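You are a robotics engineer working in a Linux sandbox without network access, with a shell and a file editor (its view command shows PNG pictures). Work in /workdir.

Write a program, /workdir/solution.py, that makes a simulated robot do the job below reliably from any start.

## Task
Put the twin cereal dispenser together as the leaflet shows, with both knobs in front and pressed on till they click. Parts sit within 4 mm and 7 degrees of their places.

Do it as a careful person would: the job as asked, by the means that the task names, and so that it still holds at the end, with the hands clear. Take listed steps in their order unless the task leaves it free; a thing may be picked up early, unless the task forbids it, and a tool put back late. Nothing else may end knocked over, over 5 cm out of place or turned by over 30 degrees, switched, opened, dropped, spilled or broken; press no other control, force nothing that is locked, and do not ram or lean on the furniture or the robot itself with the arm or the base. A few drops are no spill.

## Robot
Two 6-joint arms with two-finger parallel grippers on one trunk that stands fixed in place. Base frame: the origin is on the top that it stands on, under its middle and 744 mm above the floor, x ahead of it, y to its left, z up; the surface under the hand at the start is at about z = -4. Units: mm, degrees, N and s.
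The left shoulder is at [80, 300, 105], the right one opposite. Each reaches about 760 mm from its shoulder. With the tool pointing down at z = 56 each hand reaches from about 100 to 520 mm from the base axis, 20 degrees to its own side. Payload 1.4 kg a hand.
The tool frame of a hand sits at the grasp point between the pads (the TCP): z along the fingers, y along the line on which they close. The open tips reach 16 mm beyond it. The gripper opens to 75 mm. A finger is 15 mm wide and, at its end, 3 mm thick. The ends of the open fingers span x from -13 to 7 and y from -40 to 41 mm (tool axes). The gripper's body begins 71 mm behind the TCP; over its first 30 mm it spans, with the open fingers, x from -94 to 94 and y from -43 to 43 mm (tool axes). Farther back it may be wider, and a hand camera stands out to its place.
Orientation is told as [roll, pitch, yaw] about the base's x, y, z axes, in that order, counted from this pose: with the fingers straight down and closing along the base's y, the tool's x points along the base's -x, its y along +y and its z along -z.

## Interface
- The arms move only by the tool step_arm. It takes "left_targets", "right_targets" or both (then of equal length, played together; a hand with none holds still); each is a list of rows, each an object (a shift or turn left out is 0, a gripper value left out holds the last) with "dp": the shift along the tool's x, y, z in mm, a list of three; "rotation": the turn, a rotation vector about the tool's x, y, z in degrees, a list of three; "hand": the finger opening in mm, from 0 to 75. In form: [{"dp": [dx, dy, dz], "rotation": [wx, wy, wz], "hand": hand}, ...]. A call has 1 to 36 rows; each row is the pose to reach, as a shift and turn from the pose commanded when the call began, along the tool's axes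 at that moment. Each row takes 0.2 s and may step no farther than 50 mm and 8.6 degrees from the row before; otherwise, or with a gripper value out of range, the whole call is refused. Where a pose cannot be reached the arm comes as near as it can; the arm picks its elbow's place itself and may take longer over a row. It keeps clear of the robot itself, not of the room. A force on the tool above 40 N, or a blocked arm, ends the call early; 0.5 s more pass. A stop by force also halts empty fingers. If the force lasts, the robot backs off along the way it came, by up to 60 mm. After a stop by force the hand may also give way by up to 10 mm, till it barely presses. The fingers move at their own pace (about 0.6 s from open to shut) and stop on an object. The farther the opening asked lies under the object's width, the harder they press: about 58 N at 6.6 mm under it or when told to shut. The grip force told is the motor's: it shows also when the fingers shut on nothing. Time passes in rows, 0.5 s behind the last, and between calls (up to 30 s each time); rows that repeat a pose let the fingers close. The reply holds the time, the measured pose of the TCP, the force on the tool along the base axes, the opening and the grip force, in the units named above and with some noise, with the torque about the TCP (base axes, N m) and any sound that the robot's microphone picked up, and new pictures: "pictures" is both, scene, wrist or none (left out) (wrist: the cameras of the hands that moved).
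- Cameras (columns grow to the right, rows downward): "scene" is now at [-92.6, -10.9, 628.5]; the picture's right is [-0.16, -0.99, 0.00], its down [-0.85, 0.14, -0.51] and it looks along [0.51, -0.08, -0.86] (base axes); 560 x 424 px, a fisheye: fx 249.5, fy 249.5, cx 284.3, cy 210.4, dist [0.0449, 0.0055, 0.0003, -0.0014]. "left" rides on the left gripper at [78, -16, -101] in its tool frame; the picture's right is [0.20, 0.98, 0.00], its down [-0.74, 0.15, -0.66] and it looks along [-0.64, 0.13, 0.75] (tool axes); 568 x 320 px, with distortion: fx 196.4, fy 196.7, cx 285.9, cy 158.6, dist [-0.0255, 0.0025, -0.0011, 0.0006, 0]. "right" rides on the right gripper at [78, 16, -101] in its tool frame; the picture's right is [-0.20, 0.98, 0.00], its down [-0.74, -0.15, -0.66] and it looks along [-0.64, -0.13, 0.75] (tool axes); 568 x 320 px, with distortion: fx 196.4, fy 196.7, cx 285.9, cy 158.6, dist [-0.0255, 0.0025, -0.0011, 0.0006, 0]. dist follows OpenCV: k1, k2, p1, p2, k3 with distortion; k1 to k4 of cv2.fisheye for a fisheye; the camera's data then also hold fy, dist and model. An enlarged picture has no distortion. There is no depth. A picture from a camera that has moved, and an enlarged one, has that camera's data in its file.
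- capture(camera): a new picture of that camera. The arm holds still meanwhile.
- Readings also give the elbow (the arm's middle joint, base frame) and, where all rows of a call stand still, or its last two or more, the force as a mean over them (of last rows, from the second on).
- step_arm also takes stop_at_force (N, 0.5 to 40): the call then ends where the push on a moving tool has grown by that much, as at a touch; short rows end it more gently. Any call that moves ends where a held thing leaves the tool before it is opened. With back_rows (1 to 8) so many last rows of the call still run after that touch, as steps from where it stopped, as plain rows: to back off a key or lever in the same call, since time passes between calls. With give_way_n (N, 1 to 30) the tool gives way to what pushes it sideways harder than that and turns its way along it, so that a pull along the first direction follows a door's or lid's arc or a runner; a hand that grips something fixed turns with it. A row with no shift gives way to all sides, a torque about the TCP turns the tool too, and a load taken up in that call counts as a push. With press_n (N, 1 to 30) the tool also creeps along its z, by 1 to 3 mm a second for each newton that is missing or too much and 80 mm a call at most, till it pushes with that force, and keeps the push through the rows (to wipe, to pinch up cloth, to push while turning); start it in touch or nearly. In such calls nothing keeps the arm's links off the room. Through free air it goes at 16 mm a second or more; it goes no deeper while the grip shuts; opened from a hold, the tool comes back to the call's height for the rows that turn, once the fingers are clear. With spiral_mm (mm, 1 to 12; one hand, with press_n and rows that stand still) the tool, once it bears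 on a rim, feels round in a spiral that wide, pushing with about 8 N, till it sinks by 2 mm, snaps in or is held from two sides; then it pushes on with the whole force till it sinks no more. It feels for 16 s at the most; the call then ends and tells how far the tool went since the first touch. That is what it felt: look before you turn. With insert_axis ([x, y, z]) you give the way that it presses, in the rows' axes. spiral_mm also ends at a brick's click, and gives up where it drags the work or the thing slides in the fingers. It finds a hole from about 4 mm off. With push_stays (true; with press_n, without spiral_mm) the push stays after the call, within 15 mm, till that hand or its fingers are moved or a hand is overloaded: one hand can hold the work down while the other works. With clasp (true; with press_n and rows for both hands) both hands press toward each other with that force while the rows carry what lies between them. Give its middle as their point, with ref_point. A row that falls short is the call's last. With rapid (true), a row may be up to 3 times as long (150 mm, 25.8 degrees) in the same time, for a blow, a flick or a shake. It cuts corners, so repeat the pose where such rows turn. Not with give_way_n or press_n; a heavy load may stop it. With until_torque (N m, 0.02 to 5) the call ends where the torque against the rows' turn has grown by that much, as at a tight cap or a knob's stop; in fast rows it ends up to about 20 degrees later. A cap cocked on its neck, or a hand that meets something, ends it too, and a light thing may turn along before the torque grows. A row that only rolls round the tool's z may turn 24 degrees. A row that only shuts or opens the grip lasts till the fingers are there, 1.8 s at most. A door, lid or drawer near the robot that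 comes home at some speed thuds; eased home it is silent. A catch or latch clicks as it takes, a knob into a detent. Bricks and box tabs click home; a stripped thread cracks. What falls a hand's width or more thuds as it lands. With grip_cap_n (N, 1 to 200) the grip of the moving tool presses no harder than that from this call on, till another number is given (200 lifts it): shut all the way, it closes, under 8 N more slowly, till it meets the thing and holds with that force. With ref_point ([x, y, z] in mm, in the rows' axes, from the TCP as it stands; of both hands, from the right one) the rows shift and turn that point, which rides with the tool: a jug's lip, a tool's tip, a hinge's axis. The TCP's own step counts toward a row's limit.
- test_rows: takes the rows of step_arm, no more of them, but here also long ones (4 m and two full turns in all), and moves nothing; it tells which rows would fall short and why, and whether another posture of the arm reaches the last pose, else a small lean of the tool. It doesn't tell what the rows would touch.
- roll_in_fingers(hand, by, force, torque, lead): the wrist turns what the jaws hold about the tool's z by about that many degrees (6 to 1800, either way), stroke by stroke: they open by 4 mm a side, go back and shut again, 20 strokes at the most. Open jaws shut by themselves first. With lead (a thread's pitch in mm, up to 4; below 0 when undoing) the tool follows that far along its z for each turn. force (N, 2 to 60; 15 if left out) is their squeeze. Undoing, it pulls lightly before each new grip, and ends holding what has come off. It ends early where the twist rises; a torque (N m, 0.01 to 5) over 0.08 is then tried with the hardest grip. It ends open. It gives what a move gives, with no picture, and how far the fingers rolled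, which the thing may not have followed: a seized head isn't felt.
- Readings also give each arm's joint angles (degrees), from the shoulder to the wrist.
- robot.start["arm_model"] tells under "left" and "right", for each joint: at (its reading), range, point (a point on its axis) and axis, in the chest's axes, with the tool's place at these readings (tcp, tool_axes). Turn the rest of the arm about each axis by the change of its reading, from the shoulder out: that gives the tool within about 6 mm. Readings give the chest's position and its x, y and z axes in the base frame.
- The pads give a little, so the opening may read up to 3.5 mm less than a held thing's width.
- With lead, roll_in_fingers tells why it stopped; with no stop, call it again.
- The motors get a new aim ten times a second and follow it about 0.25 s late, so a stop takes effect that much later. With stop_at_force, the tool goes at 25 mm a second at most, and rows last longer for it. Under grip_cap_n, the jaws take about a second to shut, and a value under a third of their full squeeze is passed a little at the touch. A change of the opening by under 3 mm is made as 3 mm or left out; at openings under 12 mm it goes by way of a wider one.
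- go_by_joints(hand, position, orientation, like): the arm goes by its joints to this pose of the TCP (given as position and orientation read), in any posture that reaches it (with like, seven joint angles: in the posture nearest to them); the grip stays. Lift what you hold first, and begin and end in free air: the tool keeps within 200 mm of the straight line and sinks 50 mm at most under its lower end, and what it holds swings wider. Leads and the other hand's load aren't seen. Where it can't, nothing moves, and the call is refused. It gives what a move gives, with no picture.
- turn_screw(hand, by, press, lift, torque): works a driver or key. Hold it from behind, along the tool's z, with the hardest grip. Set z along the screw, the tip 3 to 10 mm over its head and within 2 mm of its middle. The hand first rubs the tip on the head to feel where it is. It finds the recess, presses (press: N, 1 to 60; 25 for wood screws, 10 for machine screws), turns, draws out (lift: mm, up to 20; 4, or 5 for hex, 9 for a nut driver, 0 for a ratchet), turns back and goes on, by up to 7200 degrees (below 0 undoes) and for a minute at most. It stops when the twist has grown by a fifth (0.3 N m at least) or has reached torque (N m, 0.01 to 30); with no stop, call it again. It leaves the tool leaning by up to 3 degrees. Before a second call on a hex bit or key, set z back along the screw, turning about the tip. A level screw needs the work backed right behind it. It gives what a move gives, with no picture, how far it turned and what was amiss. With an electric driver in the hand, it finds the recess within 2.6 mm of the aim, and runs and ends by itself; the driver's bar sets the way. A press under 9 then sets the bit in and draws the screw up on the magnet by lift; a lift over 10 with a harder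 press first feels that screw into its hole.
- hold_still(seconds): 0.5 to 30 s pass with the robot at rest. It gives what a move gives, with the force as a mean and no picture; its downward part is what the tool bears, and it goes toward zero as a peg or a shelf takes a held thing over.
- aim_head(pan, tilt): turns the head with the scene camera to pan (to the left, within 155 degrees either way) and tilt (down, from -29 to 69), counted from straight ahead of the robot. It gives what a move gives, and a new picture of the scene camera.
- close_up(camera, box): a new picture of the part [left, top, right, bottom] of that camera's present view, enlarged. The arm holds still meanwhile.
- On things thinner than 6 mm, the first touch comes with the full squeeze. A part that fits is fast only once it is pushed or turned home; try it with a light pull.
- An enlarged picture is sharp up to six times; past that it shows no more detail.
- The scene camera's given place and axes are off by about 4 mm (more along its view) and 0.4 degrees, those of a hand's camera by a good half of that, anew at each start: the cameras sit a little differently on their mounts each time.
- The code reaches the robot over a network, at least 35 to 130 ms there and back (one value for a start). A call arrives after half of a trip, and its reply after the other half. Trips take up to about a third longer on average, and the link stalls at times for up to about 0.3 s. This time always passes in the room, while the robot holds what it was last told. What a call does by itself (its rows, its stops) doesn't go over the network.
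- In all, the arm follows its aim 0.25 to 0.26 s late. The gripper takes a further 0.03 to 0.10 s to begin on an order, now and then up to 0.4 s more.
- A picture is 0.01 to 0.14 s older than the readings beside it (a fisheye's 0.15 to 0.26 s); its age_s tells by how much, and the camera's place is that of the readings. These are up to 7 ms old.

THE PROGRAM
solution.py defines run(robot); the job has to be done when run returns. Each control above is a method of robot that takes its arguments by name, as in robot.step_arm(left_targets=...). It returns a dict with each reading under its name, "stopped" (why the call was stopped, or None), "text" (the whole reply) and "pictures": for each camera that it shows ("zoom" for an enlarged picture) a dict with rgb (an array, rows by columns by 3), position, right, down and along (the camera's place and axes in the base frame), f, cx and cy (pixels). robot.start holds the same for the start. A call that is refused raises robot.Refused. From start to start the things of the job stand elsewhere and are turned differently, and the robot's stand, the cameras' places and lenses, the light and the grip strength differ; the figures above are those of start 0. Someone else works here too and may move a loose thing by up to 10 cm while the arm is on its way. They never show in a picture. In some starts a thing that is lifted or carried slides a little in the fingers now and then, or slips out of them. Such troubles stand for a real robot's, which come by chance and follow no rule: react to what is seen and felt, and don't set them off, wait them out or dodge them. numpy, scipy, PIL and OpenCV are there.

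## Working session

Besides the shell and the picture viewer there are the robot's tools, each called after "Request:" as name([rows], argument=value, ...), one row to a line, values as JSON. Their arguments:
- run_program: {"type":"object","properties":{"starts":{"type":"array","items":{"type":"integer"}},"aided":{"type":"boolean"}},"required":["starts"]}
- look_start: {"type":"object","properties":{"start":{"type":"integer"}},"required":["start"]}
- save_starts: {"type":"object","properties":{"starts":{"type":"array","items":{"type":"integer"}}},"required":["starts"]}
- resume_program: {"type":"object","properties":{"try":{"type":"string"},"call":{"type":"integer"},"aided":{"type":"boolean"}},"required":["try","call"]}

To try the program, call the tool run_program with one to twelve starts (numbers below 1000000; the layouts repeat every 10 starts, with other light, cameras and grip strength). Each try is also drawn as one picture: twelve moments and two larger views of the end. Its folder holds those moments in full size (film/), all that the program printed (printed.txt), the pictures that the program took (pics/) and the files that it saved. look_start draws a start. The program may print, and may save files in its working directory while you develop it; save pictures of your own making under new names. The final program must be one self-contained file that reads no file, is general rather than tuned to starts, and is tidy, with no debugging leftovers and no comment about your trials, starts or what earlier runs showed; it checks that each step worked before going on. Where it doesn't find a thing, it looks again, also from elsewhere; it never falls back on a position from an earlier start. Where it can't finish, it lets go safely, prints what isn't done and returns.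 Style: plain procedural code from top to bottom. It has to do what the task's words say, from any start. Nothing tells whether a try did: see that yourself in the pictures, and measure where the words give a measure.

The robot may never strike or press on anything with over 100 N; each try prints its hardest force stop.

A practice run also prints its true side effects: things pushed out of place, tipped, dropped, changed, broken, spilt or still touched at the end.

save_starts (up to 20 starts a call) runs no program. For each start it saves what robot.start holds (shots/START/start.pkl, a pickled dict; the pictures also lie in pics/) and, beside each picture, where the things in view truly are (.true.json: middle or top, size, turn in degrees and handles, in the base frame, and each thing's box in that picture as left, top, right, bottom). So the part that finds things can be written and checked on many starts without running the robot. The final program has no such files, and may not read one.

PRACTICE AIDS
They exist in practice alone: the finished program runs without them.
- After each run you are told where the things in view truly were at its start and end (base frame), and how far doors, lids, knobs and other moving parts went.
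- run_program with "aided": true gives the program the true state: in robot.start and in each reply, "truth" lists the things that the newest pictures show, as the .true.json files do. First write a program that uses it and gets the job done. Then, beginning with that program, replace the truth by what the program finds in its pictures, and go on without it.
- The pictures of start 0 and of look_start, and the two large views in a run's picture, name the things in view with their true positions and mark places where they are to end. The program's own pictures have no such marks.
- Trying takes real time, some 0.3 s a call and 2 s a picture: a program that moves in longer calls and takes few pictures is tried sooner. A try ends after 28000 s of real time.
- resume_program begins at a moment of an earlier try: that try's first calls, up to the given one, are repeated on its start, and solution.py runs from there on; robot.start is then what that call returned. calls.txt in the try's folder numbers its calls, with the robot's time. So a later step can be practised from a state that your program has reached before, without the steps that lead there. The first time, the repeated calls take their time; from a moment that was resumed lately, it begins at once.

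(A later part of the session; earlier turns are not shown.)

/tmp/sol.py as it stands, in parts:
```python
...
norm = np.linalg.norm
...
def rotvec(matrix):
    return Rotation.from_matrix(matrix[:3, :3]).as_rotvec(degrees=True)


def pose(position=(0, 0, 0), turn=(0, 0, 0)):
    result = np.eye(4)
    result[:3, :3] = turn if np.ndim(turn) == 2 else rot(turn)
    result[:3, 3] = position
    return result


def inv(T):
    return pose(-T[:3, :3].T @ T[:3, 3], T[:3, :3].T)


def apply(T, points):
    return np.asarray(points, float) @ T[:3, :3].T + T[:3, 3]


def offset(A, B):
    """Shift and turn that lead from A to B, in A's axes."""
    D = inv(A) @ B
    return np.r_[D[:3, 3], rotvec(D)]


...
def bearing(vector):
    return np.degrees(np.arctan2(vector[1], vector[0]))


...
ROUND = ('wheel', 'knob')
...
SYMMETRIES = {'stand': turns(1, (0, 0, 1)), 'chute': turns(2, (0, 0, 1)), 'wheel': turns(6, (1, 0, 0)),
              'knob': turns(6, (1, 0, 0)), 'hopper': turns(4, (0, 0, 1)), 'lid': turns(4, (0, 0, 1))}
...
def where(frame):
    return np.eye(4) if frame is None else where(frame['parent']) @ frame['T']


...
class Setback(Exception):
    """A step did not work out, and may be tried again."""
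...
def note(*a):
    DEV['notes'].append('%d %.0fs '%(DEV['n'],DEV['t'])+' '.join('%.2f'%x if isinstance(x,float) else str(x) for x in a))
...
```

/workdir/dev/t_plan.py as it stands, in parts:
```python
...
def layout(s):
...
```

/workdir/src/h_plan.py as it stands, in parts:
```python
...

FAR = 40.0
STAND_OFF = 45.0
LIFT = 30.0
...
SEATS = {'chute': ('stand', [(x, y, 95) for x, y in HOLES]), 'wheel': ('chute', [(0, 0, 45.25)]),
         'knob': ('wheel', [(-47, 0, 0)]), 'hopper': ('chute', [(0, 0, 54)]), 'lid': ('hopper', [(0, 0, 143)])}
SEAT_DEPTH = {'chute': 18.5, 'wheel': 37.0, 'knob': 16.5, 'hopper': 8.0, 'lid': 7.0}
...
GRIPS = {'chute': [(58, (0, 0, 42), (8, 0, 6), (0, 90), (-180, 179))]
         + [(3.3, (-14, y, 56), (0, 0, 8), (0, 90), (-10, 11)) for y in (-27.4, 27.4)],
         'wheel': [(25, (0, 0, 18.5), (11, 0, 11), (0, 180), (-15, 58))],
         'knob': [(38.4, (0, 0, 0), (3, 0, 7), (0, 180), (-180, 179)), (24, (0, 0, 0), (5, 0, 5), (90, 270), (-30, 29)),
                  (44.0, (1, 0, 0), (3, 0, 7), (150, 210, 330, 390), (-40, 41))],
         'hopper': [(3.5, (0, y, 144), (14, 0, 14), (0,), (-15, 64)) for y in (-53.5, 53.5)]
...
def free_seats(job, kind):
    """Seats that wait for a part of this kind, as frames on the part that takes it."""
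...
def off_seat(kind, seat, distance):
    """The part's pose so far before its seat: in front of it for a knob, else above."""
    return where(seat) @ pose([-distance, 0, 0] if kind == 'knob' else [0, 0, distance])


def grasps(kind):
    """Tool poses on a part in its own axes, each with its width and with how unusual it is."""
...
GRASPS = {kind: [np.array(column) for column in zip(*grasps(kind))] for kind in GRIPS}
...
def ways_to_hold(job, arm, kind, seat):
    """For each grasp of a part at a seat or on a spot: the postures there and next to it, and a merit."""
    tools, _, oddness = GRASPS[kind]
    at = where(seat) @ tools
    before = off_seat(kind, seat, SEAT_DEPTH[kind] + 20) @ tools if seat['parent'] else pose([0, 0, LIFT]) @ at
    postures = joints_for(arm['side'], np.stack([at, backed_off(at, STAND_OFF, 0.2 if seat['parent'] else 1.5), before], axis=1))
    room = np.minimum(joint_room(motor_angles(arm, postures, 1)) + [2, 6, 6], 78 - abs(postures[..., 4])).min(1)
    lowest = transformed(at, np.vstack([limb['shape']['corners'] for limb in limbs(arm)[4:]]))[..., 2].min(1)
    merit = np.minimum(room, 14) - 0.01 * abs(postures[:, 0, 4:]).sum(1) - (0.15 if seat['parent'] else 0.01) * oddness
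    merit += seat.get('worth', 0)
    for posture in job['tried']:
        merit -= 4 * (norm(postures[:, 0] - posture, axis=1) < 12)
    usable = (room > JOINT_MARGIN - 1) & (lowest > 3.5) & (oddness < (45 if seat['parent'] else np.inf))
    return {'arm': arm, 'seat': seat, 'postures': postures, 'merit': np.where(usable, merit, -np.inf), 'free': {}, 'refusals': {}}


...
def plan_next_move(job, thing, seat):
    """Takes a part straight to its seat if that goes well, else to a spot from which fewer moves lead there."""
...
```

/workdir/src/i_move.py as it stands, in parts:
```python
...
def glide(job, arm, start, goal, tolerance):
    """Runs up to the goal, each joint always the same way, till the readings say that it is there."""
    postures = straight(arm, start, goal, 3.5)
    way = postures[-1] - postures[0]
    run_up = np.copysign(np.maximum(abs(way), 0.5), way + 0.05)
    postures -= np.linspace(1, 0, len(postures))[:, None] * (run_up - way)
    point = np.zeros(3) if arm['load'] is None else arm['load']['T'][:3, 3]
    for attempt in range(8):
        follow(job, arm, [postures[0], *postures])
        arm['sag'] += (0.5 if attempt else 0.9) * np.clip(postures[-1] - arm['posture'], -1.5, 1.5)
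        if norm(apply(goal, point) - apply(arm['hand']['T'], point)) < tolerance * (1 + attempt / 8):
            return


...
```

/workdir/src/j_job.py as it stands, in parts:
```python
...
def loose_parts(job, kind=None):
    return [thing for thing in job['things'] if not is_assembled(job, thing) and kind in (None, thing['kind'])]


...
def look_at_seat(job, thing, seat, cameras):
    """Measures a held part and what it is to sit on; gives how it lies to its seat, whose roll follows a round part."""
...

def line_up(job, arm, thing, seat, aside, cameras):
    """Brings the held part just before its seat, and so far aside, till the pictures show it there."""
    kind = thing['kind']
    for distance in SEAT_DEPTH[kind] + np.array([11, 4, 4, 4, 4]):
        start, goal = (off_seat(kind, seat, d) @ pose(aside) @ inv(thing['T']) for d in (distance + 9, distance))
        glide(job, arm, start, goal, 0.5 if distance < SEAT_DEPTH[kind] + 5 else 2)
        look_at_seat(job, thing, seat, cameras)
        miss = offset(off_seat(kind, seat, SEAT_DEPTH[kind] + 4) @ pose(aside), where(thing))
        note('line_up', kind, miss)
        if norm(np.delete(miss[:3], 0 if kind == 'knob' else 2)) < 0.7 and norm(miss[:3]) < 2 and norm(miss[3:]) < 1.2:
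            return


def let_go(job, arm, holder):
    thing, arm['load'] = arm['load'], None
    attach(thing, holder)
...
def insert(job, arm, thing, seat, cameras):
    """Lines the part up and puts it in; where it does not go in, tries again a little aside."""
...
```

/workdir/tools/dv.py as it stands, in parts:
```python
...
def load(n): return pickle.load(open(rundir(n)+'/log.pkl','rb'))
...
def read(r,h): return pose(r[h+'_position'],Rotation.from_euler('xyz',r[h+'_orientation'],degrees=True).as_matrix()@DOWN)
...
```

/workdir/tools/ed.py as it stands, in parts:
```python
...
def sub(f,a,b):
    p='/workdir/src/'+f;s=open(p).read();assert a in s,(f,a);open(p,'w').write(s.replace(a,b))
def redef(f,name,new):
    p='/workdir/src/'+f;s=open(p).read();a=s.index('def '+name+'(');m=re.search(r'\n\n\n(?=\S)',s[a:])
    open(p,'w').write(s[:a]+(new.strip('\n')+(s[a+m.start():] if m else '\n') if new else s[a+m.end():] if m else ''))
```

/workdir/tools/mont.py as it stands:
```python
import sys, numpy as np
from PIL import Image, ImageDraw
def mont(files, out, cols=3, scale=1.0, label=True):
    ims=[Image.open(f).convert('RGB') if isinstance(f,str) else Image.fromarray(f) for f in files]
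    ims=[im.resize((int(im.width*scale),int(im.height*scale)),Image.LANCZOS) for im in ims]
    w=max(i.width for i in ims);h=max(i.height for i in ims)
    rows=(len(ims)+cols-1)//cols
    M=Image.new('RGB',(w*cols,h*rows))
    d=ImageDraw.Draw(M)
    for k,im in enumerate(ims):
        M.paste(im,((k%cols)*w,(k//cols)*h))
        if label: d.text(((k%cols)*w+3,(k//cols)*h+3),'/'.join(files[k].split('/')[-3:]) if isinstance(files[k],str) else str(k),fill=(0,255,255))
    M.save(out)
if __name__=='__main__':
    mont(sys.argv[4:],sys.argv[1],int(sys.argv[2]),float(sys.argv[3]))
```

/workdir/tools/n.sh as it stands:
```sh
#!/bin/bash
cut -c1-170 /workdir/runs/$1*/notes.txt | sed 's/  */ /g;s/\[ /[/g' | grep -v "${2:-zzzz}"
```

Request:
run_program(starts=[200,201,202,203,204,205,206,207,208,209])

```text
start 200: the program ran to its end; ended at 944 s after 576 calls; force stops 0; side effects: none; picture: runs/023_start200/film.png
truly, at the start (base frame, mm): dispenser stand middle [381.0, 75.0, 54.0], turned -99.0 degrees; dispenser chute middle [241.0, 307.0, 29.0], turned -138.0 degrees; paddle wheel middle [259.0, 401.0, 18.0], turned -76.0 degrees; cereal hopper middle [442.0, 312.0, 73.0], turned -94.0 degrees; hopper lid middle [459.0, 490.0, 14.0], turned -101.0 degrees; dispenser chute middle [140.0, 16.0, 29.0], turned -61.0 degrees; paddle wheel middle [222.0, -106.0, 18.0], turned -116.0 degrees; cereal hopper middle [389.0, -148.0, 73.0], turned -110.0 degrees; hopper lid middle [394.0, -343.0, 14.0], turned -85.0 degrees; dispenser knob middle [306.0, 492.0, 14.0], turned -114.0 degrees; dispenser knob middle [233.0, -220.0, 14.0], turned -130.0 degrees; oatmeal box middle [639.0, -340.0, 83.0], turned -102.0 degrees; oatmeal box middle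 [609.0, -487.0, 83.0], turned -102.0 degrees; cereal dispenser leaflet middle [694.0, 391.0, 130.0], turned -100.0 degrees
truly, at the end (base frame, mm): dispenser stand middle [382.0, 75.0, 54.0], turned -99.0 degrees; dispenser chute middle [384.0, 140.0, 124.0], turned -99.0 degrees; paddle wheel middle [378.0, 141.0, 137.0], turned -99.0 degrees; cereal hopper middle [385.0, 140.0, 222.0], turned -99.0 degrees; hopper lid middle [384.0, 140.0, 306.0], turned 171.0 degrees; dispenser chute middle [365.0, 13.0, 124.0], turned 81.0 degrees; paddle wheel middle [359.0, 15.0, 137.0], turned -99.0 degrees; cereal hopper middle [365.0, 14.0, 222.0], turned -99.0 degrees; hopper lid middle [365.0, 14.0, 306.0], turned -99.0 degrees; dispenser knob middle [338.0, 147.0, 137.0], turned -99.0 degrees; dispenser knob middle [319.0, 21.0, 137.0], turned -99.0 degrees

start 201: the program ran to its end; ended at 1223 s after 788 calls; force stops 0; side effects: none; picture: runs/023_start201/film.png
truly, at the start (base frame, mm): dispenser stand middle [370.0, 101.0, 48.0], turned -86.0 degrees; dispenser chute middle [172.0, 202.0, 22.0], turned -105.0 degrees; paddle wheel middle [248.0, 323.0, 12.0], turned -106.0 degrees; cereal hopper middle [398.0, 322.0, 66.0], turned -88.0 degrees; hopper lid middle [380.0, 520.0, 8.0], turned -95.0 degrees; dispenser chute middle [226.0, -50.0, 22.0], turned -79.0 degrees; paddle wheel middle [269.0, -184.0, 12.0], turned -116.0 degrees; cereal hopper middle [451.0, -122.0, 66.0], turned -84.0 degrees; hopper lid middle [517.0, -274.0, 8.0], turned -57.0 degrees; dispenser knob middle [128.0, 442.0, 8.0], turned -88.0 degrees; dispenser knob middle [393.0, -330.0, 8.0], turned -89.0 degrees; cereal dispenser leaflet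 middle [634.0, 403.0, 124.0], turned -87.0 degrees; oatmeal box middle [733.0, -233.0, 76.0], turned -88.0 degrees; oatmeal box middle [739.0, -383.0, 76.0], turned -88.0 degrees
truly, at the end (base frame, mm): dispenser stand middle [370.0, 101.0, 48.0], turned -86.0 degrees; dispenser chute middle [359.0, 165.0, 117.0], turned -86.0 degrees; paddle wheel middle [353.0, 164.0, 131.0], turned -87.0 degrees; cereal hopper middle [360.0, 165.0, 215.0], turned -86.0 degrees; hopper lid middle [360.0, 166.0, 300.0], turned -176.0 degrees; dispenser chute middle [367.0, 37.0, 117.0], turned -86.0 degrees; paddle wheel middle [361.0, 36.0, 131.0], turned -86.0 degrees; cereal hopper middle [367.0, 37.0, 215.0], turned -86.0 degrees; hopper lid middle [368.0, 38.0, 300.0], turned 4.0 degrees; dispenser knob middle [313.0, 162.0, 131.0], turned -87.0 degrees; dispenser knob middle [321.0, 34.0, 131.0], turned -86.0 degrees
Trying again: a chute is not where it was.
Trying again: the left arm stopped: out of reach.
Trying again: the right arm stopped: stopped in row 15 (right hand): the held thing left the tool; the commanded pose is now the measured one.

start 202: the program ran to its end; ended at 1140 s after 962 calls; force stops 0; side effects: none; picture: runs/023_start202/film.png
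truly, at the start (base frame, mm): dispenser stand middle [383.0, 61.0, 53.0], turned -96.0 degrees; dispenser chute middle [233.0, 219.0, 28.0], turned -79.0 degrees; paddle wheel middle [359.0, 329.0, 18.0], turned -69.0 degrees; cereal hopper middle [528.0, 256.0, 72.0], turned -116.0 degrees; hopper lid middle [548.0, 442.0, 13.0], turned -130.0 degrees; dispenser chute middle [189.0, -77.0, 28.0], turned -110.0 degrees; paddle wheel middle [154.0, -149.0, 18.0], turned -103.0 degrees; cereal hopper middle [363.0, -174.0, 72.0], turned -116.0 degrees; hopper lid middle [314.0, -322.0, 13.0], turned -101.0 degrees; dispenser knob middle [350.0, 422.0, 13.0], turned -102.0 degrees; dispenser knob middle [114.0, -204.0, 13.0], turned -94.0 degrees; oatmeal box middle [637.0, -375.0, 82.0], turned -105.0 degrees; oatmeal box middle [598.0, -520.0, 82.0], turned -105.0 degrees; cereal dispenser leaflet middle [741.0, 307.0, 130.0], turned -102.0 degrees
truly, at the end (base frame, mm): dispenser stand middle [383.0, 61.0, 53.0], turned -96.0 degrees; dispenser chute middle [382.0, 125.0, 123.0], turned -96.0 degrees; paddle wheel middle [376.0, 125.0, 137.0], turned -96.0 degrees; cereal hopper middle [383.0, 125.0, 221.0], turned -96.0 degrees; hopper lid middle [382.0, 126.0, 305.0], turned 174.0 degrees; dispenser chute middle [369.0, -1.0, 123.0], turned -96.0 degrees; paddle wheel middle [363.0, -1.0, 137.0], turned -96.0 degrees; cereal hopper middle [370.0, -1.0, 221.0], turned -96.0 degrees; hopper lid middle [369.0, -1.0, 305.0], turned -96.0 degrees; dispenser knob middle [336.0, 129.0, 137.0], turned -96.0 degrees; dispenser knob middle [323.0, 3.0, 137.0], turned -96.0 degrees
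Trying again: the left arm stopped: out of reach.

start 203: the program ran to its end; ended at 1107 s after 739 calls; force stops 0; side effects: none; picture: runs/023_start203/film.png
truly, at the start (base frame, mm): dispenser stand middle [412.0, 86.0, 51.0], turned -93.0 degrees; dispenser chute middle [219.0, 258.0, 25.0], turned -70.0 degrees; paddle wheel middle [206.0, 374.0, 15.0], turned -62.0 degrees; cereal hopper middle [428.0, 330.0, 69.0], turned -82.0 degrees; hopper lid middle [411.0, 514.0, 11.0], turned -100.0 degrees; dispenser chute middle [185.0, -42.0, 25.0], turned -92.0 degrees; paddle wheel middle [247.0, -131.0, 15.0], turned -61.0 degrees; cereal hopper middle [390.0, -141.0, 69.0], turned -97.0 degrees; hopper lid middle [440.0, -295.0, 11.0], turned -115.0 degrees; dispenser knob middle [315.0, 370.0, 11.0], turned -84.0 degrees; dispenser knob middle [319.0, -311.0, 11.0], turned -67.0 degrees; oatmeal box middle [704.0, -270.0, 79.0], turned -91.0 degrees; oatmeal box middle [702.0, -420.0, 79.0], turned -91.0 degrees; cereal dispenser leaflet middle [657.0, 467.0, 127.0], turned -94.0 degrees
truly, at the end (base frame, mm): dispenser stand middle [412.0, 86.0, 51.0], turned -93.0 degrees; dispenser chute middle [408.0, 151.0, 120.0], turned -93.0 degrees; paddle wheel middle [402.0, 152.0, 134.0], turned -93.0 degrees; cereal hopper middle [408.0, 152.0, 218.0], turned -93.0 degrees; hopper lid middle [409.0, 152.0, 303.0], turned 177.0 degrees; dispenser chute middle [402.0, 23.0, 120.0], turned -93.0 degrees; paddle wheel middle [396.0, 23.0, 134.0], turned -93.0 degrees; cereal hopper middle [402.0, 23.0, 218.0], turned -92.0 degrees; hopper lid middle [402.0, 24.0, 303.0], turned -92.0 degrees; dispenser knob middle [362.0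, 154.0, 134.0], turned -93.0 degrees; dispenser knob middle [356.0, 25.0, 134.0], turned -93.0 degrees
Trying again: a chute is not where it was.

start 204: the program ran to its end; ended at 974 s after 741 calls; force stops 0; side effects: none; picture: runs/023_start204/film.png
truly, at the start (base frame, mm): dispenser stand middle [448.0, 81.0, 50.0], turned -91.0 degrees; dispenser chute middle [221.0, 197.0, 25.0], turned -128.0 degrees; paddle wheel middle [282.0, 379.0, 15.0], turned -118.0 degrees; cereal hopper middle [467.0, 320.0, 69.0], turned -114.0 degrees; hopper lid middle [473.0, 502.0, 10.0], turned -111.0 degrees; dispenser chute middle [232.0, -99.0, 25.0], turned -91.0 degrees; paddle wheel middle [324.0, -133.0, 15.0], turned -109.0 degrees; cereal hopper middle [504.0, -165.0, 69.0], turned -107.0 degrees; hopper lid middle [338.0, -281.0, 10.0], turned -102.0 degrees; dispenser knob middle [324.0, 467.0, 10.0], turned -123.0 degrees; dispenser knob middle [213.0, -274.0, 10.0], turned -82.0 degrees; oatmeal box middle [656.0, -327.0, 79.0], turned -102.0 degrees; oatmeal box middle [626.0, -473.0, 79.0], turned -102.0 degrees; cereal dispenser leaflet middle [688.0, 432.0, 127.0], turned -104.0 degrees
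truly, at the end (base frame, mm): dispenser stand middle [449.0, 81.0, 50.0], turned -91.0 degrees; dispenser chute middle [442.0, 146.0, 120.0], turned -91.0 degrees; paddle wheel middle [436.0, 146.0, 134.0], turned -91.0 degrees; cereal hopper middle [442.0, 146.0, 218.0], turned -91.0 degrees; hopper lid middle [442.0, 146.0, 302.0], turned 179.0 degrees; dispenser chute middle [440.0, 18.0, 120.0], turned -91.0 degrees; paddle wheel middle [434.0, 19.0, 134.0], turned -91.0 degrees; cereal hopper middle [441.0, 18.0, 218.0], turned -91.0 degrees; hopper lid middle [442.0, 18.0, 302.0], turned -91.0 degrees; dispenser knob middle [396.0, 146.0, 134.0], turned -91.0 degrees; dispenser knob middle [394.0, 19.0, 134.0], turned -91.0 degrees

start 205: the program ran to its end; ended at 1371 s after 1147 calls; force stops 0; side effects: none; picture: runs/023_start205/film.png
truly, at the start (base frame, mm): dispenser stand middle [399.0, 96.0, 55.0], turned -77.0 degrees; dispenser chute middle [170.0, 224.0, 29.0], turned -108.0 degrees; paddle wheel middle [203.0, 334.0, 19.0], turned -88.0 degrees; cereal hopper middle [390.0, 318.0, 73.0], turned -73.0 degrees; hopper lid middle [359.0, 466.0, 15.0], turned -59.0 degrees; dispenser chute middle [246.0, -1.0, 29.0], turned -104.0 degrees; paddle wheel middle [243.0, -167.0, 19.0], turned -64.0 degrees; cereal hopper middle [450.0, -134.0, 73.0], turned -77.0 degrees; hopper lid middle [529.0, -263.0, 15.0], turned -74.0 degrees; dispenser knob middle [182.0, 461.0, 15.0], turned -92.0 degrees; dispenser knob middle [265.0, -244.0, 15.0], turned -79.0 degrees; cereal dispenser leaflet middle [580.0, 472.0, 131.0], turned -77.0 degrees; oatmeal box middle [763.0, -218.0, 83.0], turned -81.0 degrees; oatmeal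 box middle [787.0, -366.0, 83.0], turned -81.0 degrees
truly, at the end (base frame, mm): dispenser stand middle [399.0, 96.0, 55.0], turned -77.0 degrees; dispenser chute middle [377.0, 157.0, 124.0], turned -77.0 degrees; paddle wheel middle [371.0, 156.0, 138.0], turned -77.0 degrees; cereal hopper middle [378.0, 157.0, 222.0], turned -77.0 degrees; hopper lid middle [378.0, 157.0, 307.0], turned -77.0 degrees; dispenser chute middle [407.0, 33.0, 124.0], turned -77.0 degrees; paddle wheel middle [401.0, 31.0, 138.0], turned -77.0 degrees; cereal hopper middle [407.0, 32.0, 222.0], turned -77.0 degrees; hopper lid middle [407.0, 32.0, 307.0], turned 13.0 degrees; dispenser knob middle [332.0, 147.0, 138.0], turned -77.0 degrees; dispenser knob middle [362.0, 22.0, 138.0], turned -77.0 degrees
Trying again: a wheel is not where it was.
Trying again: the right arm does not reach far enough.

start 206: the program ran to its end; ended at 1074 s after 698 calls; force stops 0; side effects: none; picture: runs/023_start206/film.png
truly, at the start (base frame, mm): dispenser stand middle [410.0, 60.0, 50.0], turned -103.0 degrees; dispenser chute middle [289.0, 212.0, 25.0], turned -133.0 degrees; paddle wheel middle [229.0, 370.0, 14.0], turned -110.0 degrees; cereal hopper middle [465.0, 280.0, 69.0], turned -95.0 degrees; hopper lid middle [524.0, 464.0, 10.0], turned -108.0 degrees; dispenser chute middle [186.0, -85.0, 25.0], turned -55.0 degrees; paddle wheel middle [281.0, -162.0, 14.0], turned -124.0 degrees; cereal hopper middle [430.0, -169.0, 69.0], turned -110.0 degrees; hopper lid middle [339.0, -338.0, 10.0], turned -78.0 degrees; dispenser knob middle [381.0, 493.0, 10.0], turned -105.0 degrees; dispenser knob middle [173.0, -264.0, 10.0], turned -98.0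 degrees; oatmeal box middle [668.0, -346.0, 79.0], turned -101.0 degrees; oatmeal box middle [639.0, -493.0, 79.0], turned -101.0 degrees; cereal dispenser leaflet middle [700.0, 330.0, 126.0], turned -103.0 degrees
truly, at the end (base frame, mm): dispenser stand middle [410.0, 60.0, 50.0], turned -103.0 degrees; dispenser chute middle [418.0, 125.0, 120.0], turned -103.0 degrees; paddle wheel middle [412.0, 126.0, 133.0], turned -104.0 degrees; cereal hopper middle [418.0, 125.0, 218.0], turned -103.0 degrees; hopper lid middle [418.0, 126.0, 302.0], turned 167.0 degrees; dispenser chute middle [388.0, 0.0, 120.0], turned 76.0 degrees; paddle wheel middle [382.0, 2.0, 133.0], turned -104.0 degrees; cereal hopper middle [388.0, -1.0, 218.0], turned -104.0 degrees; hopper lid middle [388.0, 0.0, 302.0], turned -14.0 degrees; dispenser knob middle [373.0, 135.0, 133.0], turned -104.0 degrees; dispenser knob middle [343.0, 11.0, 133.0], turned -104.0 degrees
Trying again: a chute is not where it was.

start 207: the program ran to its end; ended at 1012 s after 695 calls; force stops 0; side effects: none; picture: runs/023_start207/film.png
truly, at the start (base frame, mm): dispenser stand middle [382.0, 61.0, 48.0], turned -104.0 degrees; dispenser chute middle [201.0, 240.0, 22.0], turned -132.0 degrees; paddle wheel middle [318.0, 347.0, 12.0], turned -98.0 degrees; cereal hopper middle [446.0, 271.0, 66.0], turned -103.0 degrees; hopper lid middle [475.0, 455.0, 8.0], turned -111.0 degrees; dispenser chute middle [230.0, -123.0, 22.0], turned -50.0 degrees; paddle wheel middle [211.0, -215.0, 12.0], turned -84.0 degrees; cereal hopper middle [430.0, -174.0, 66.0], turned -109.0 degrees; hopper lid middle [394.0, -357.0, 8.0], turned -122.0 degrees; dispenser knob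 middle [368.0, 426.0, 7.0], turned -92.0 degrees; dispenser knob middle [224.0, -306.0, 7.0], turned -125.0 degrees; oatmeal box middle [666.0, -344.0, 76.0], turned -99.0 degrees; oatmeal box middle [643.0, -492.0, 76.0], turned -99.0 degrees
truly, at the end (base frame, mm): dispenser stand middle [382.0, 61.0, 48.0], turned -104.0 degrees; dispenser chute middle [391.0, 125.0, 117.0], turned -104.0 degrees; paddle wheel middle [385.0, 127.0, 131.0], turned -105.0 degrees; cereal hopper middle [391.0, 126.0, 215.0], turned -104.0 degrees; hopper lid middle [392.0, 126.0, 300.0], turned 166.0 degrees; dispenser chute middle [360.0, 1.0, 117.0], turned -104.0 degrees; paddle wheel middle [354.0, 3.0, 131.0], turned -104.0 degrees; cereal hopper middle [360.0, 1.0, 215.0], turned -104.0 degrees; hopper lid middle [360.0, 1.0, 300.0], turned -105.0 degrees; dispenser knob middle [346.0, 137.0, 131.0], turned -105.0 degrees; dispenser knob middle [315.0, 12.0, 131.0], turned -104.0 degrees

start 208: the program ran to its end; ended at 1035 s after 746 calls; force stops 0; side effects: none; picture: runs/023_start208/film.png
truly, at the start (base frame, mm): dispenser stand middle [380.0, 36.0, 47.0], turned -100.0 degrees; dispenser chute middle [357.0, 251.0, 22.0], turned -123.0 degrees; paddle wheel middle [225.0, 333.0, 11.0], turned -94.0 degrees; cereal hopper middle [497.0, 258.0, 66.0], turned -111.0 degrees; hopper lid middle [533.0, 425.0, 7.0], turned -94.0 degrees; dispenser chute middle [323.0, -166.0, 22.0], turned -121.0 degrees; paddle wheel middle [138.0, -113.0, 11.0], turned -115.0 degrees; cereal hopper middle [463.0, -211.0, 66.0], turned -108.0 degrees; hopper lid middle [286.0, -360.0, 7.0], turned -132.0 degrees; dispenser knob middle [425.0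, 466.0, 7.0], turned -68.0 degrees; dispenser knob middle [233.0, -224.0, 7.0], turned -77.0 degrees; oatmeal box middle [623.0, -393.0, 76.0], turned -105.0 degrees; oatmeal box middle [584.0, -538.0, 76.0], turned -105.0 degrees
truly, at the end (base frame, mm): dispenser stand middle [380.0, 36.0, 47.0], turned -100.0 degrees; dispenser chute middle [384.0, 101.0, 117.0], turned -100.0 degrees; paddle wheel middle [378.0, 102.0, 131.0], turned -101.0 degrees; cereal hopper middle [384.0, 101.0, 215.0], turned -100.0 degrees; hopper lid middle [384.0, 102.0, 299.0], turned 170.0 degrees; dispenser chute middle [362.0, -25.0, 117.0], turned -100.0 degrees; paddle wheel middle [356.0, -24.0, 131.0], turned -100.0 degrees; cereal hopper middle [362.0, -25.0, 215.0], turned -100.0 degrees; hopper lid middle [361.0, -25.0, 299.0], turned -100.0 degrees; dispenser knob middle [339.0, 110.0, 131.0], turned -101.0 degrees; dispenser knob middle [316.0, -17.0, 131.0], turned -100.0 degrees

start 209: the simulator could not run this start; take another
```

```bash
cd /workdir && for s in 201 202 205; do echo == $s; tools/n.sh 023_start$s 'camfit\|best_fit\|watching' | grep -B7 -A7 'SETBACK.*\(reach\)' | cut -c1-150; done; python3 -c "
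from PIL import Image
im=Image.open('runs/023_start201/film.png');print(im.size);im.thumbnail((1100,1100));im.save('v/a.png')"
```

```text
== 201
375 520s seated wheel [0.91 0.6 0.04 -0.17 -0.05 -0.1 ] 0.61 0.55
375 520s CHECKPOINT knob
397 540s plan knob left 9.64 35.00 [134. 438.] [318. 157. 141.]
401 554s measure knob True 0.43 d [-0.2 -2.7 0. 0. 0. 1.3] l[-1.1 -2.1 3.7 0. -0.6 -1.3]
403 560s glide 2 [0.03 -1.73 -0.43] sag [-0.28 -0.63 -0.22 -0.22 0.06 -0.6 ]
404 560s measure knob True 0.50 d [-0.9 3.1 0. 0. 0. -0.2] l[0.1 2.6 -1. -0.4 0.2 0.2]
407 565s gap 55.40 55.40
408 567s SETBACK the left arm stopped: out of reach
409 570s CHECKPOINT knob
426 582s plan knob left 8.69 27.50 [133. 438.] [318. 157. 141.]
430 594s measure knob True 0.38 d [0.8 -1.6 0. 0. 0. 1.7] l[0. -4.3 1.2 0.5 -0. -0.4]
431 597s glide 1 [1.26 -0.1 -2.01] sag [-0.05 -0.56 -0.32 0.2 -0.19 -0.2 ]
432 597s measure knob True 0.51 d [0.1 0.6 0. 0. 0. 0. ] l[-0.6 0.8 -0.5 -0.2 -0.1 -0.1]
433 600s glide 1 [-0.67 -0.02 -0.16] sag [-0.25 -0.57 -0.34 0.14 -0.18 -0.36]
434 600s measure knob True 0.54 d [0. 0.3 0. 0. 0. -0.8] l[-0.3 0.4 -0. 0.1 0.1 0.2]
== 202
378 464s seated wheel [1.28 0.56 0.36 -0.75 -0.06 -0.11] 0.64 0.58
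378 464s CHECKPOINT knob
495 481s plan knob left -0.73 40.00 [116. -205.] [214. 54. 17.]
499 507s measure knob True 0.45 d [-1.5 0.8 0. 0. 0. -0.8] l[4. 0.9 1.4 0.2 0.4 -0.3]
501 513s glide 2 [0.42 -0.31 0.35] sag [-0.04 -0.12 -0.14 0.17 0.01 0.06]
502 513s measure knob True 0.45 d [0.1 0. 0. 0. 0. 0.4] l[0.6 -0.3 0.7 0.1 0. -0.1]
504 516s gap 61.00 61.50
505 518s SETBACK the left arm stopped: out of reach
506 520s CHECKPOINT knob
597 533s plan knob right -0.52 10.00 [116. -205.] [160. -45. 17.]
601 555s measure knob True 0.44 d [0.5 -0.8 0. 0. 0. 0.9] r[0.5 0.4 3.2 0.1 -0.3 -0.3]
602 558s glide 1 [0.34 0.74 -0.75] sag [-0.13 -0.18 -0.53 0.22 -0.15 -0.17]
603 558s measure knob True 0.51 d [-0.3 0.1 0. 0. 0. 0.1] r[-0. -0.1 0.2 0. -0. -0. ]
604 561s glide 1 [0.38 0.06 0.35] sag [0.27 -0.24 -0.45 0.15 0.11 0.08]
605 561s measure knob True 0.52 d [-0.2 -0.2 0. 0. 0. -0. ] r[-0.1 -0.1 0.3 0. -0. -0. ]
== 205
893 1000s glide 8 [0.02 -0.49 2.64] sag [-0.03 -0.43 0.07 -1.77 0.09 0.56]
896 1000s measure hopper True 0.60 d [4.6 0.6 -6.4 0.3 -1.9 0.2] l[-0. 0.1 -0.1 0. -0. -0. ] r[-0.2 0.3 0.2 -0. -0.1 -0. ]
896 1000s line_up hopper [6.91 1.02 -3.62 0.49 -1.9 1.01]
896 1000s CHECKPOINT lined
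897 1004s down hopper [7.11 1.35 9.76 1.49 -3.76 0.89] [-0.3 0.3 4.2]
900 1004s measure hopper True 0.62 d [0.1 -0. -0.1 0. 0. 0.1] l[0. -0. -0. 0. -0. -0.] r[-0.4 -0.4 -0.9 -0. -0.2 0.1]
900 1004s short 10.55
901 1006s SETBACK the right arm does not reach far enough
921 1021s measure hopper True 0.71 d [-0.1 -0.3 -0.3 -0.3 0. 0.4] r[0.5 2.2 -2.2 0.4 0.1 0.2]
922 1023s glide 1 [-0.76 -0.34 -0.79] sag [0.2 -0.21 -0.2 -2.21 -0.04 0.59]
925 1027s gap 15.50 15.90
926 1030s CHECKPOINT hopper
937 1044s plan hopper right 12.56 50.00 [257. -172.] [409. 34. 149.]
939 1064s measure hopper True 0.62 d [-0.3 1.2 0. 0. 0. -0.9] r[0.1 -2. 0.1 -0.1 -0.2 0.3]
940 1067s glide 1 [-1.09 0.72 0.65] sag [-0.32 0.12 0.23 -0.39 -0.18 -0.06]
(1280, 1000)
```

View /workdir/v/a.png

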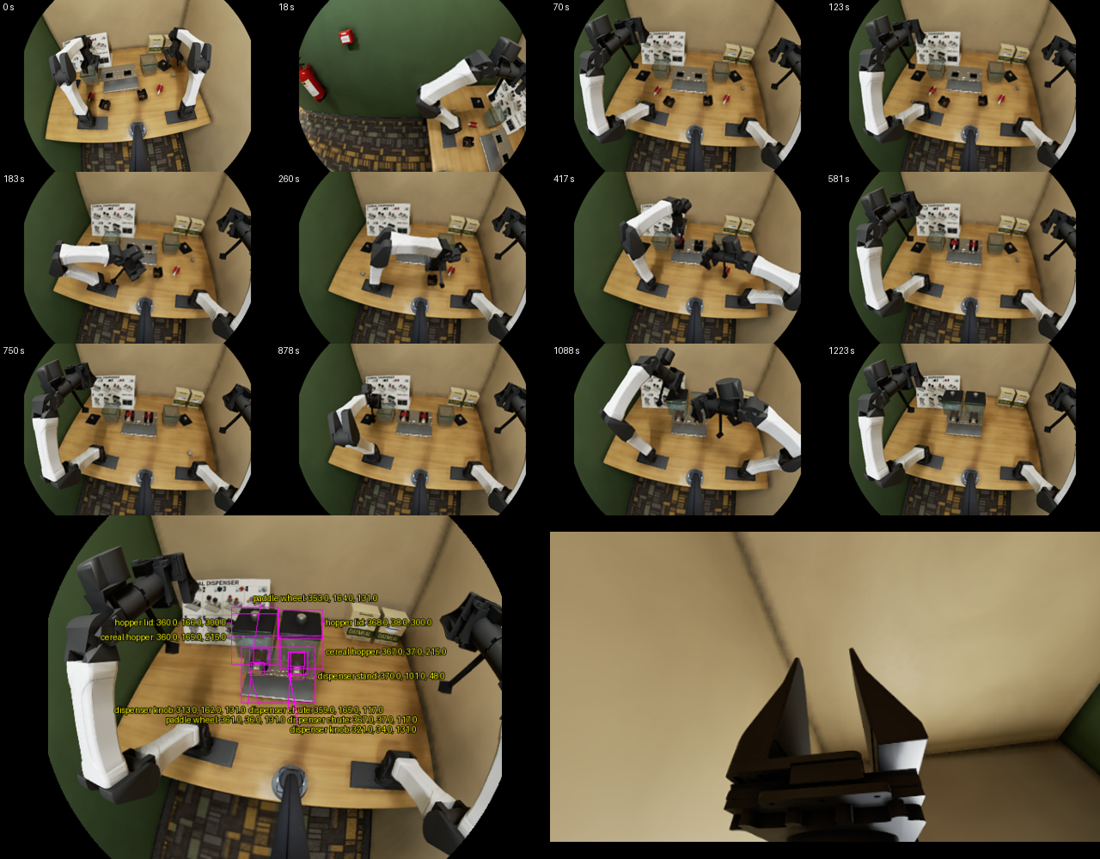

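```bash
cd /workdir && tools/n.sh 023_start205 'camfit\|best_fit' | awk '$1>815 && $1<897' | cut -c1-150; grep -h 'SETBACK\|REPLY.*stopped' runs/023*/notes.txt | cut -c1-120 | wc -l; for s in 0 1 2 3 4 5 6 7 8; do echo $s $(grep -c 'CHECKPOINT lined' runs/023_start20$s/notes.txt) $(grep ' plan ' runs/023_start20$s/notes.txt | awk '{printf "%s%s%d ", substr($4,1,1), toupper(substr($5,1,1)), $6}'); done
```

```text
817 858s measure hopper True 0.57 d [0.3 -0. -0. -0.1 -0. -0.1] l[0.5 0.5 -0.4 -0. 0. -0. ] r[0. 0.2 0.4 -0. 0. -0. ]
817 858s short 0.75
819 862s gap 15.50 15.90
823 864s measure stand True 0.55 d [0. -0. 0. 0. 0. 0.] l[0.1 0.2 -1.4 0.1 -0.1 -0.1] r[0.2 0. 0.2 0. 0.1 -0. ]
823 864s seated hopper [-0.42 -0.01 0.34 -0.33 0.35 -0.14] 0.59 0.53
823 864s CHECKPOINT hopper
829 879s plan hopper right 12.33 52.50 [452. -134.] [410. 34. 149.]
831 884s measure hopper True 0.77 d [0.1 0.3 0. 0. 0. -0.4] r[-1.6 -0. -0.6 0. -0.3 0.1]
832 887s glide 1 [0.68 -0.16 -1.56] sag [0.03 -0.33 0.05 -0.38 0.12 -0.15]
833 887s measure hopper True 0.75 d [-0.6 0.1 0. 0. 0. -0.1] r[0.1 1.7 0.3 -0.2 -0.1 -0.1]
834 890s glide 1 [0.01 -0.41 0.94] sag [0.12 -0.22 0.06 -0.41 0.26 -0.05]
835 890s measure hopper True 0.62 d [2.3 1.2 0. 0. 0. 2. ] r[-0.3 0.2 0.2 0.1 0.1 -0. ]
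837 894s glide 2 [-0.5 0.12 -0.17] sag [-0.13 -0.14 -0.27 -0.11 -0.03 -0.07]
838 894s measure hopper True 0.55 d [1.2 1. 0. 0. 0. 1.5] r[0.1 -1.6 -0.1 0.3 0.1 0.2]
840 899s glide 2 [-0.4 0.53 -1.24] sag [0. -0.07 -0.13 -0.33 0.05 0.08]
841 900s gap 0 2.70
843 902s measure hopper True 0.75 d [-3.2 -0.3 0.7 0.1 -0.3 0.3] r[0.9 1.3 0.7 -0.1 0.1 -0.1]
847 922s watching True [-54. -45. 137. 29. -19. -11.]
850 922s measure hopper True 0.60 d [-1.6 -0.3 -0. -0.3 0.2 -0. ] l[1.8 0.8 2.2 -0.1 0. 0.7] r[0.1 0. 0.3 -0.4 0.4 0.1]
852 928s glide 2 [-0.35 -1.62 0.61] sag [-0.03 -0.9 -0.56 -2.04 0.07 0.45]
855 928s measure hopper True 0.57 d [0.5 -0.1 0. -0. 0. -0. ] l[-0.1 0.2 0.3 -0. 0. -0. ] r[-0.1 0.4 1. -0. 0.2 -0.2]
855 928s line_up hopper [-0.55 -1.66 6.89 -0.22 0.52 0.8 ]
861 941s glide 6 [0.12 -0.08 -0.22] sag [0.11 -0.97 -0.17 -2.38 0.38 0.45]
864 941s measure hopper True 0.59 d [2. 0.2 -4. 0.1 -1.3 -0. ] l[0.1 0. -0.1 0. 0. 0.1] r[-0.4 -0.3 -0.1 0.1 -0.1 -0.1]
864 941s line_up hopper [1.5 -0.27 -3.75 0.2 -1.39 -0.58]
872 962s glide 8 [-0.08 0.79 -0.09] sag [-0.02 -0.96 -0.46 -2.01 0.07 0.64]
875 962s measure hopper True 0.59 d [0.1 0.2 -0. 0.1 0.1 -0. ] l[-0.1 -0.1 -0.1 -0. -0. -0. ] r[-0.1 0.2 0. 0. 0. -0.2]
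875 962s line_up hopper [-0.14 1.33 -0.07 0.06 0.13 0.37]
882 980s glide 7 [-0.58 -0.51 0.57] sag [0.05 -0.92 -0.29 -2.16 0.21 0.58]
885 980s measure hopper True 0.59 d [-0.1 0.2 0. 0.1 -0.1 -0. ] l[0. 0.1 0.2 0. 0. 0.1] r[-0.2 -0.2 -0.2 0.1 -0.1 -0. ]
885 980s line_up hopper [-0.22 -0.67 0.8 0.03 -0.63 0.11]
893 1000s glide 8 [0.02 -0.49 2.64] sag [-0.03 -0.43 0.07 -1.77 0.09 0.56]
896 1000s measure hopper True 0.60 d [4.6 0.6 -6.4 0.3 -1.9 0.2] l[-0. 0.1 -0.1 0. -0. -0. ] r[-0.2 0.3 0.2 -0. -0.1 -0. ]
896 1000s line_up hopper [6.91 1.02 -3.62 0.49 -1.9 1.01]
896 1000s CHECKPOINT lined
9
0 10 cL12 cL12 wL12 wL13 kL12 kL12 hL13 hL13 lR11 lL13
1 10 cL8 cL13 cL12 cL12 wL6 wL11 kL9 kL8 kR12 kR10 hL13 hR12 lL13 lR12
2 11 cL13 cL8 cL13 wL13 wL11 kL0 kR0 kR12 kL12 hL13 hR10 lL13 lR12
3 10 cL13 cL8 cL13 cL13 wL9 wR10 kL13 kR12 hL13 hR11 lR6 lL13
4 10 cL9 cL13 cL11 wL13 wL11 kL12 kR6 kL12 hL13 hR11 lL13 lL6
5 11 cR7 cL13 cL12 wR6 wL5 wL13 wR11 kR7 kR12 kL11 hL13 hR12 hR12 lL13 lR8 lL12
6 10 cL13 cL12 cL12 wL13 wL12 kL12 kR5 kL12 hL13 hL10 lL12 lR9
7 10 cL8 cL13 cR11 wL10 wL13 kL12 kR6 hL12 hL13 lR12 lL12
8 10 cL12 cL6 wL5 wL10 kL13 kR6 kL12 hL13 hR10 lR8 lR12 lL13
```

```bash
cd /workdir && cat > /tmp/q.py <<'E'
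exec(open('/workdir/tools/dv.py').read())
L=load((23,205));lg={e[0]:e for e in L['log']}
for n in list(range(851,873))+[897,898,901]:
    if lg[n][1]=='step_arm': a=lg[n+1][4]['right'];print(n,len(lg[n][2].get('right_targets',[])),a['command'],a['angles']-a['command'],lg[n][3]['right_position'])
import collections
for run in ('021','023'):
  C=collections.defaultdict(list)
  for d in glob.glob('runs/%s*'%run):
    kind='-'
    try: ls=open(d+'/notes.txt').read().split('\n')
    except Exception: continue
    for l in ls:
        w=l.split()
        if ' plan ' in l: kind=w[3]
        if ' glide ' in l: C[kind].append(int(w[3]))
  for k,v in C.items(): print(run,k,np.bincount(v))
E
python3 /tmp/q.py | sed 's/  */ /g'
```

```text
851 6 [ 44.41 19.59 49.41 61.31 24.80 18.11] [-0.58 1.19 -0.96 2.43 -0.95 -0.91] [430.9, -18.0, 297.2]
852 9 [ 44.21 19.25 48.66 61.01 24.53 18.10] [-0.38 1.52 -0.20 2.73 -0.69 -0.90] [431.7, -19.9, 306.3]
856 5 [ 44.55 17.10 53.82 57.82 25.29 18.80] [-0.10 2.25 -1.48 3.57 -0.07 -0.71] [430.5, -19.1, 298.7]
857 8 [ 44.67 17.12 53.67 58.01 25.59 18.91] [-0.33 1.10 0.30 2.38 -0.79 -0.95] [430.0, -19.0, 300.2]
858 8 [ 44.59 16.79 54.33 57.53 25.40 18.89] [-0.44 1.70 -0.55 2.80 -0.82 -1.17] [428.5, -20.3, 300.9]
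859 8 [ 44.58 17.03 54.16 57.55 25.42 18.94] [-0.27 1.58 -0.23 2.66 -0.54 -0.51] [430.1, -20.2, 300.0]
860 8 [ 44.65 17.14 54.08 57.61 25.54 19.11] [-0.44 1.85 -0.99 3.32 -0.85 -0.83] [430.1, -19.0, 298.6]
861 8 [ 44.65 17.18 53.94 57.72 25.52 18.92] [-0.43 1.81 -0.84 3.21 -0.83 -0.64] [430.1, -19.4, 299.0]
865 12 [ 44.19 20.76 46.68 62.68 24.36 18.73] [-0.32 1.59 -0.03 2.77 -0.30 -0.68] [432.7, -17.8, 304.2]
866 9 [ 44.14 20.83 46.71 62.87 24.25 18.92] [-0.36 1.82 -0.70 2.80 -0.56 -0.92] [432.6, -18.7, 301.0]
867 9 [ 44.11 20.87 46.43 62.97 24.02 18.88] [-0.41 1.95 -1.29 3.24 -0.76 -1.00] [433.1, -17.8, 301.8]
868 9 [ 44.12 20.76 46.48 62.95 23.97 18.87] [-0.04 1.37 0.33 2.34 0.04 -0.58] [432.5, -17.7, 304.1]
869 9 [ 44.16 20.56 46.97 62.66 24.14 18.91] [-0.51 2.20 -1.62 3.48 -0.64 -1.02] [431.2, -17.3, 302.1]
870 9 [ 44.02 20.71 46.62 62.84 23.93 18.75] [-0.16 1.27 0.64 2.00 -0.27 -0.91] [433.0, -18.7, 303.6]
871 9 [ 44.09 20.54 47.00 62.58 23.98 18.79] [-0.29 1.89 -0.86 2.94 -0.60 -0.92] [432.3, -17.7, 301.4]
872 9 [ 44.06 20.77 46.41 62.99 23.94 18.86] [-0.25 1.66 -0.27 2.53 -0.56 -0.99] [432.3, -17.2, 302.8]
897 9 [ 43.93 18.07 55.94 57.36 23.92 18.80] [-0.17 -0.44 -1.85 2.62 -0.35 -0.80] [429.0, -21.6, 304.9]
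901 4 [ 43.72 20.45 46.36 63.28 24.05 18.86] [-0.03 0.06 1.01 1.39 -0.36 -0.59] [429.7, -21.8, 312.4]
021 chute [ 0 56 18 7 3 2 0 1 1]
021 wheel [ 0 30 20 3 1 5 2 3 2]
021 knob [ 0 41 20 3 5 1 1 2 2]
021 hopper [ 0 25 20 3 4 2 2 1 2]
021 lid [ 0 26 15 3 6 2 2 2 2]
023 chute [ 0 50 27 8 3 4 1 1 1]
023 wheel [ 0 41 22 9 4 6 3 1 1]
023 knob [ 0 63 15 8 4 1 5 0 4]
023 hopper [ 0 28 35 12 4 5 3 3 4]
023 lid [ 0 42 23 8 6 2 0 1 3]
```

```bash
cd /workdir && cp -r src /tmp/src_023 && cat > /tmp/e.py <<'E'
import sys;sys.path.insert(0,'tools')
from ed import *
sub('h_plan.py',"""    merit += seat.get('worth', 0)
""","""    turn = inv(job['stand']['T']) @ where(seat)
    turned_round = kind not in ROUND and turn[2, 2] > 0.9 and abs(bearing(turn[:, 0])) > 180 / len(SYMMETRIES[kind])
    merit += seat.get('worth', 0) - PEN * turned_round
""")
sub('h_plan.py',"FAR = 40.0","PEN = 0\nFAR = 40.0")
redef('j_job.py','line_up','''def line_up(job, arm, thing, seat, aside, cameras):
    """Brings the held part just before its seat, and so far aside, till the pictures show it there."""
    kind = thing['kind']
    for attempt in range(10):
        distance = SEAT_DEPTH[kind] + (4 if attempt else 11)
        start, goal = (off_seat(kind, seat, d) @ pose(aside) @ inv(thing['T']) for d in (distance + 9, distance))
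        glide(job, arm, start, goal, 0.5 if attempt else 2)
        look_at_seat(job, thing, seat, cameras)
        miss = offset(off_seat(kind, seat, SEAT_DEPTH[kind] + 4) @ pose(aside), where(thing))
        note('line_up', kind, miss)
        sideways = np.delete(miss[:3], 0 if kind == 'knob' else 2)
        if max(norm(sideways) / 0.7, norm(miss[:3]) / 2.2, norm(miss[3:]) / 1.2) < max(1, attempt / 3):
            return
    raise Setback(f'the {kind} cannot be lined up')
''')
sub('i_move.py',"""        if norm(apply(goal, point) - apply(arm['hand']['T'], point)) < tolerance * (1 + attempt / 8):
""","""        miss = (apply(goal, point) - apply(arm['hand']['T'], point)) / (1 + attempt / 8)
        if norm(np.cross(miss, line)) < tolerance * norm(line) and norm(miss) < max(tolerance, 1.3):
""")
sub('i_move.py',"""    point = np.zeros(3) if""","""    line = (goal - start)[:3, 3]
    point = np.zeros(3) if""")
E
python3 /tmp/e.py && cat > dev/t21.py <<'E'
__name__='x'
exec(open('/workdir/dev/t_plan.py').read())
PEN=float(sys.argv[1])
if len(sys.argv)>2:
    GRIPS['lid']=[(25.6, (0, 0, 27), (7, 0, 7), (0, -30, 30,-55,55), (-15, 58))];GRASPS = {kind: [np.array(column) for column in zip(*grasps(kind))] for kind in GRIPS}
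out=[];N=0;F=0
for s in range(10):
    job=layout(s);t0=time.time();o=[]
    for kind in SEATS:
        if kind not in ROUND: o.append(kind[0].upper())
        for _ in range(2):
            seat=free_seats(job,kind)[0];side=apply(inv(job['stand']['T']),where(seat)[:3,3])[1]
            thing=max(loose_parts(job,kind),key=lambda t:side*t['T'][1,3]);tot=np.eye(4);w=''
            for _ in range(0 if kind in ROUND else 5):
                p=plan_next_move(job,thing,seat);tot=tot@inv(thing['T'])@p['origin'];w+='%s%d'%(p['arm']['side'][0],p['merit']);N+=1
                thing.update(T=p['seat']['T'],parent=p['seat']['parent'])
                if thing['parent']: break
            thing.update(T=seat['T'],parent=seat['parent']);f=norm(rotvec(tot))>5;F+=f
            if w: o.append(w+'*'*int(f))
    out.append(' '.join([str(s)]+o))
print(sys.argv[1:],N,F);print('\n'.join(out))
E
(python3 dev/t21.py 0 > /tmp/o1; python3 dev/t21.py 10 > /tmp/o2) & python3 dev/t21.py 25 > /tmp/o3; wait; paste /tmp/o1 /tmp/o2 /tmp/o3 | column -t -s$'\t'
```

```text
bash: column: command not found
```

```bash
paste -d'|' /tmp/o1 /tmp/o2 /tmp/o3
```

```text
['0'] 66 16|['10'] 69 0|['25'] 69 0
0 C l12 l11* H l13 l10 L l12* r11|0 C l12 l6l13 H l13 l10 L l12 r11|0 C l12 l6l13 H l13 l10 L l12 r11
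1 C l5 l12 H l13 r11 L l13* r11*|1 C l5 l12 H l13 r11 L l12 r11|1 C l5 l12 H l13 r11 L l12 r11
2 C l13 l8l13 H l13 r10 L l13* r11|2 C l13 l8l13 H l13 r10 L l11 r11|2 C l13 l8l13 H l13 r10 L l11 r11
3 C l13 l8l13 H l13 r11 L l13* r6|3 C l13 l8l13 H l13 r11 L l12 r6|3 C l13 l8l13 H l13 r11 L l12 r6
4 C l13 r12 H l13 r12 L l13* r12|4 C l13 r12 H l13 r12 L l12 r12|4 C l13 r12 H l13 r12 L l12 r12
5 C r6l12 r12 H l12 r12 L l12 r6|5 C r6l12 r12 H l12 r12 L l12 r6|5 C r6l12 r12 H l12 r12 L l12 r6
6 C l13 l12* H l13 l9 L l12* r9*|6 C l13 r11 H l13 l9 L l12 r9|6 C l13 r11 H l13 l9 L l12 r9
7 C l7l13 r11 H l13 l8 L l12* r12|7 C l7l13 r11 H l13 l8 L l12 r12|7 C l7l13 r11 H l13 l8 L l12 r12
8 C l12 l5 H l13 r10 L l12* r7r12|8 C l12 l5 H l13 r10 L l12 r7r12|8 C l12 l5 H l13 r10 L l12 r7r12
9 C l4l13* l11* H l13 l10* L l13* l13|9 C l0l8l13 l7l13 H l13 l11 L l9 l13|9 C l0l8l13 l7l13 H l13 l11 L l9 l13
```

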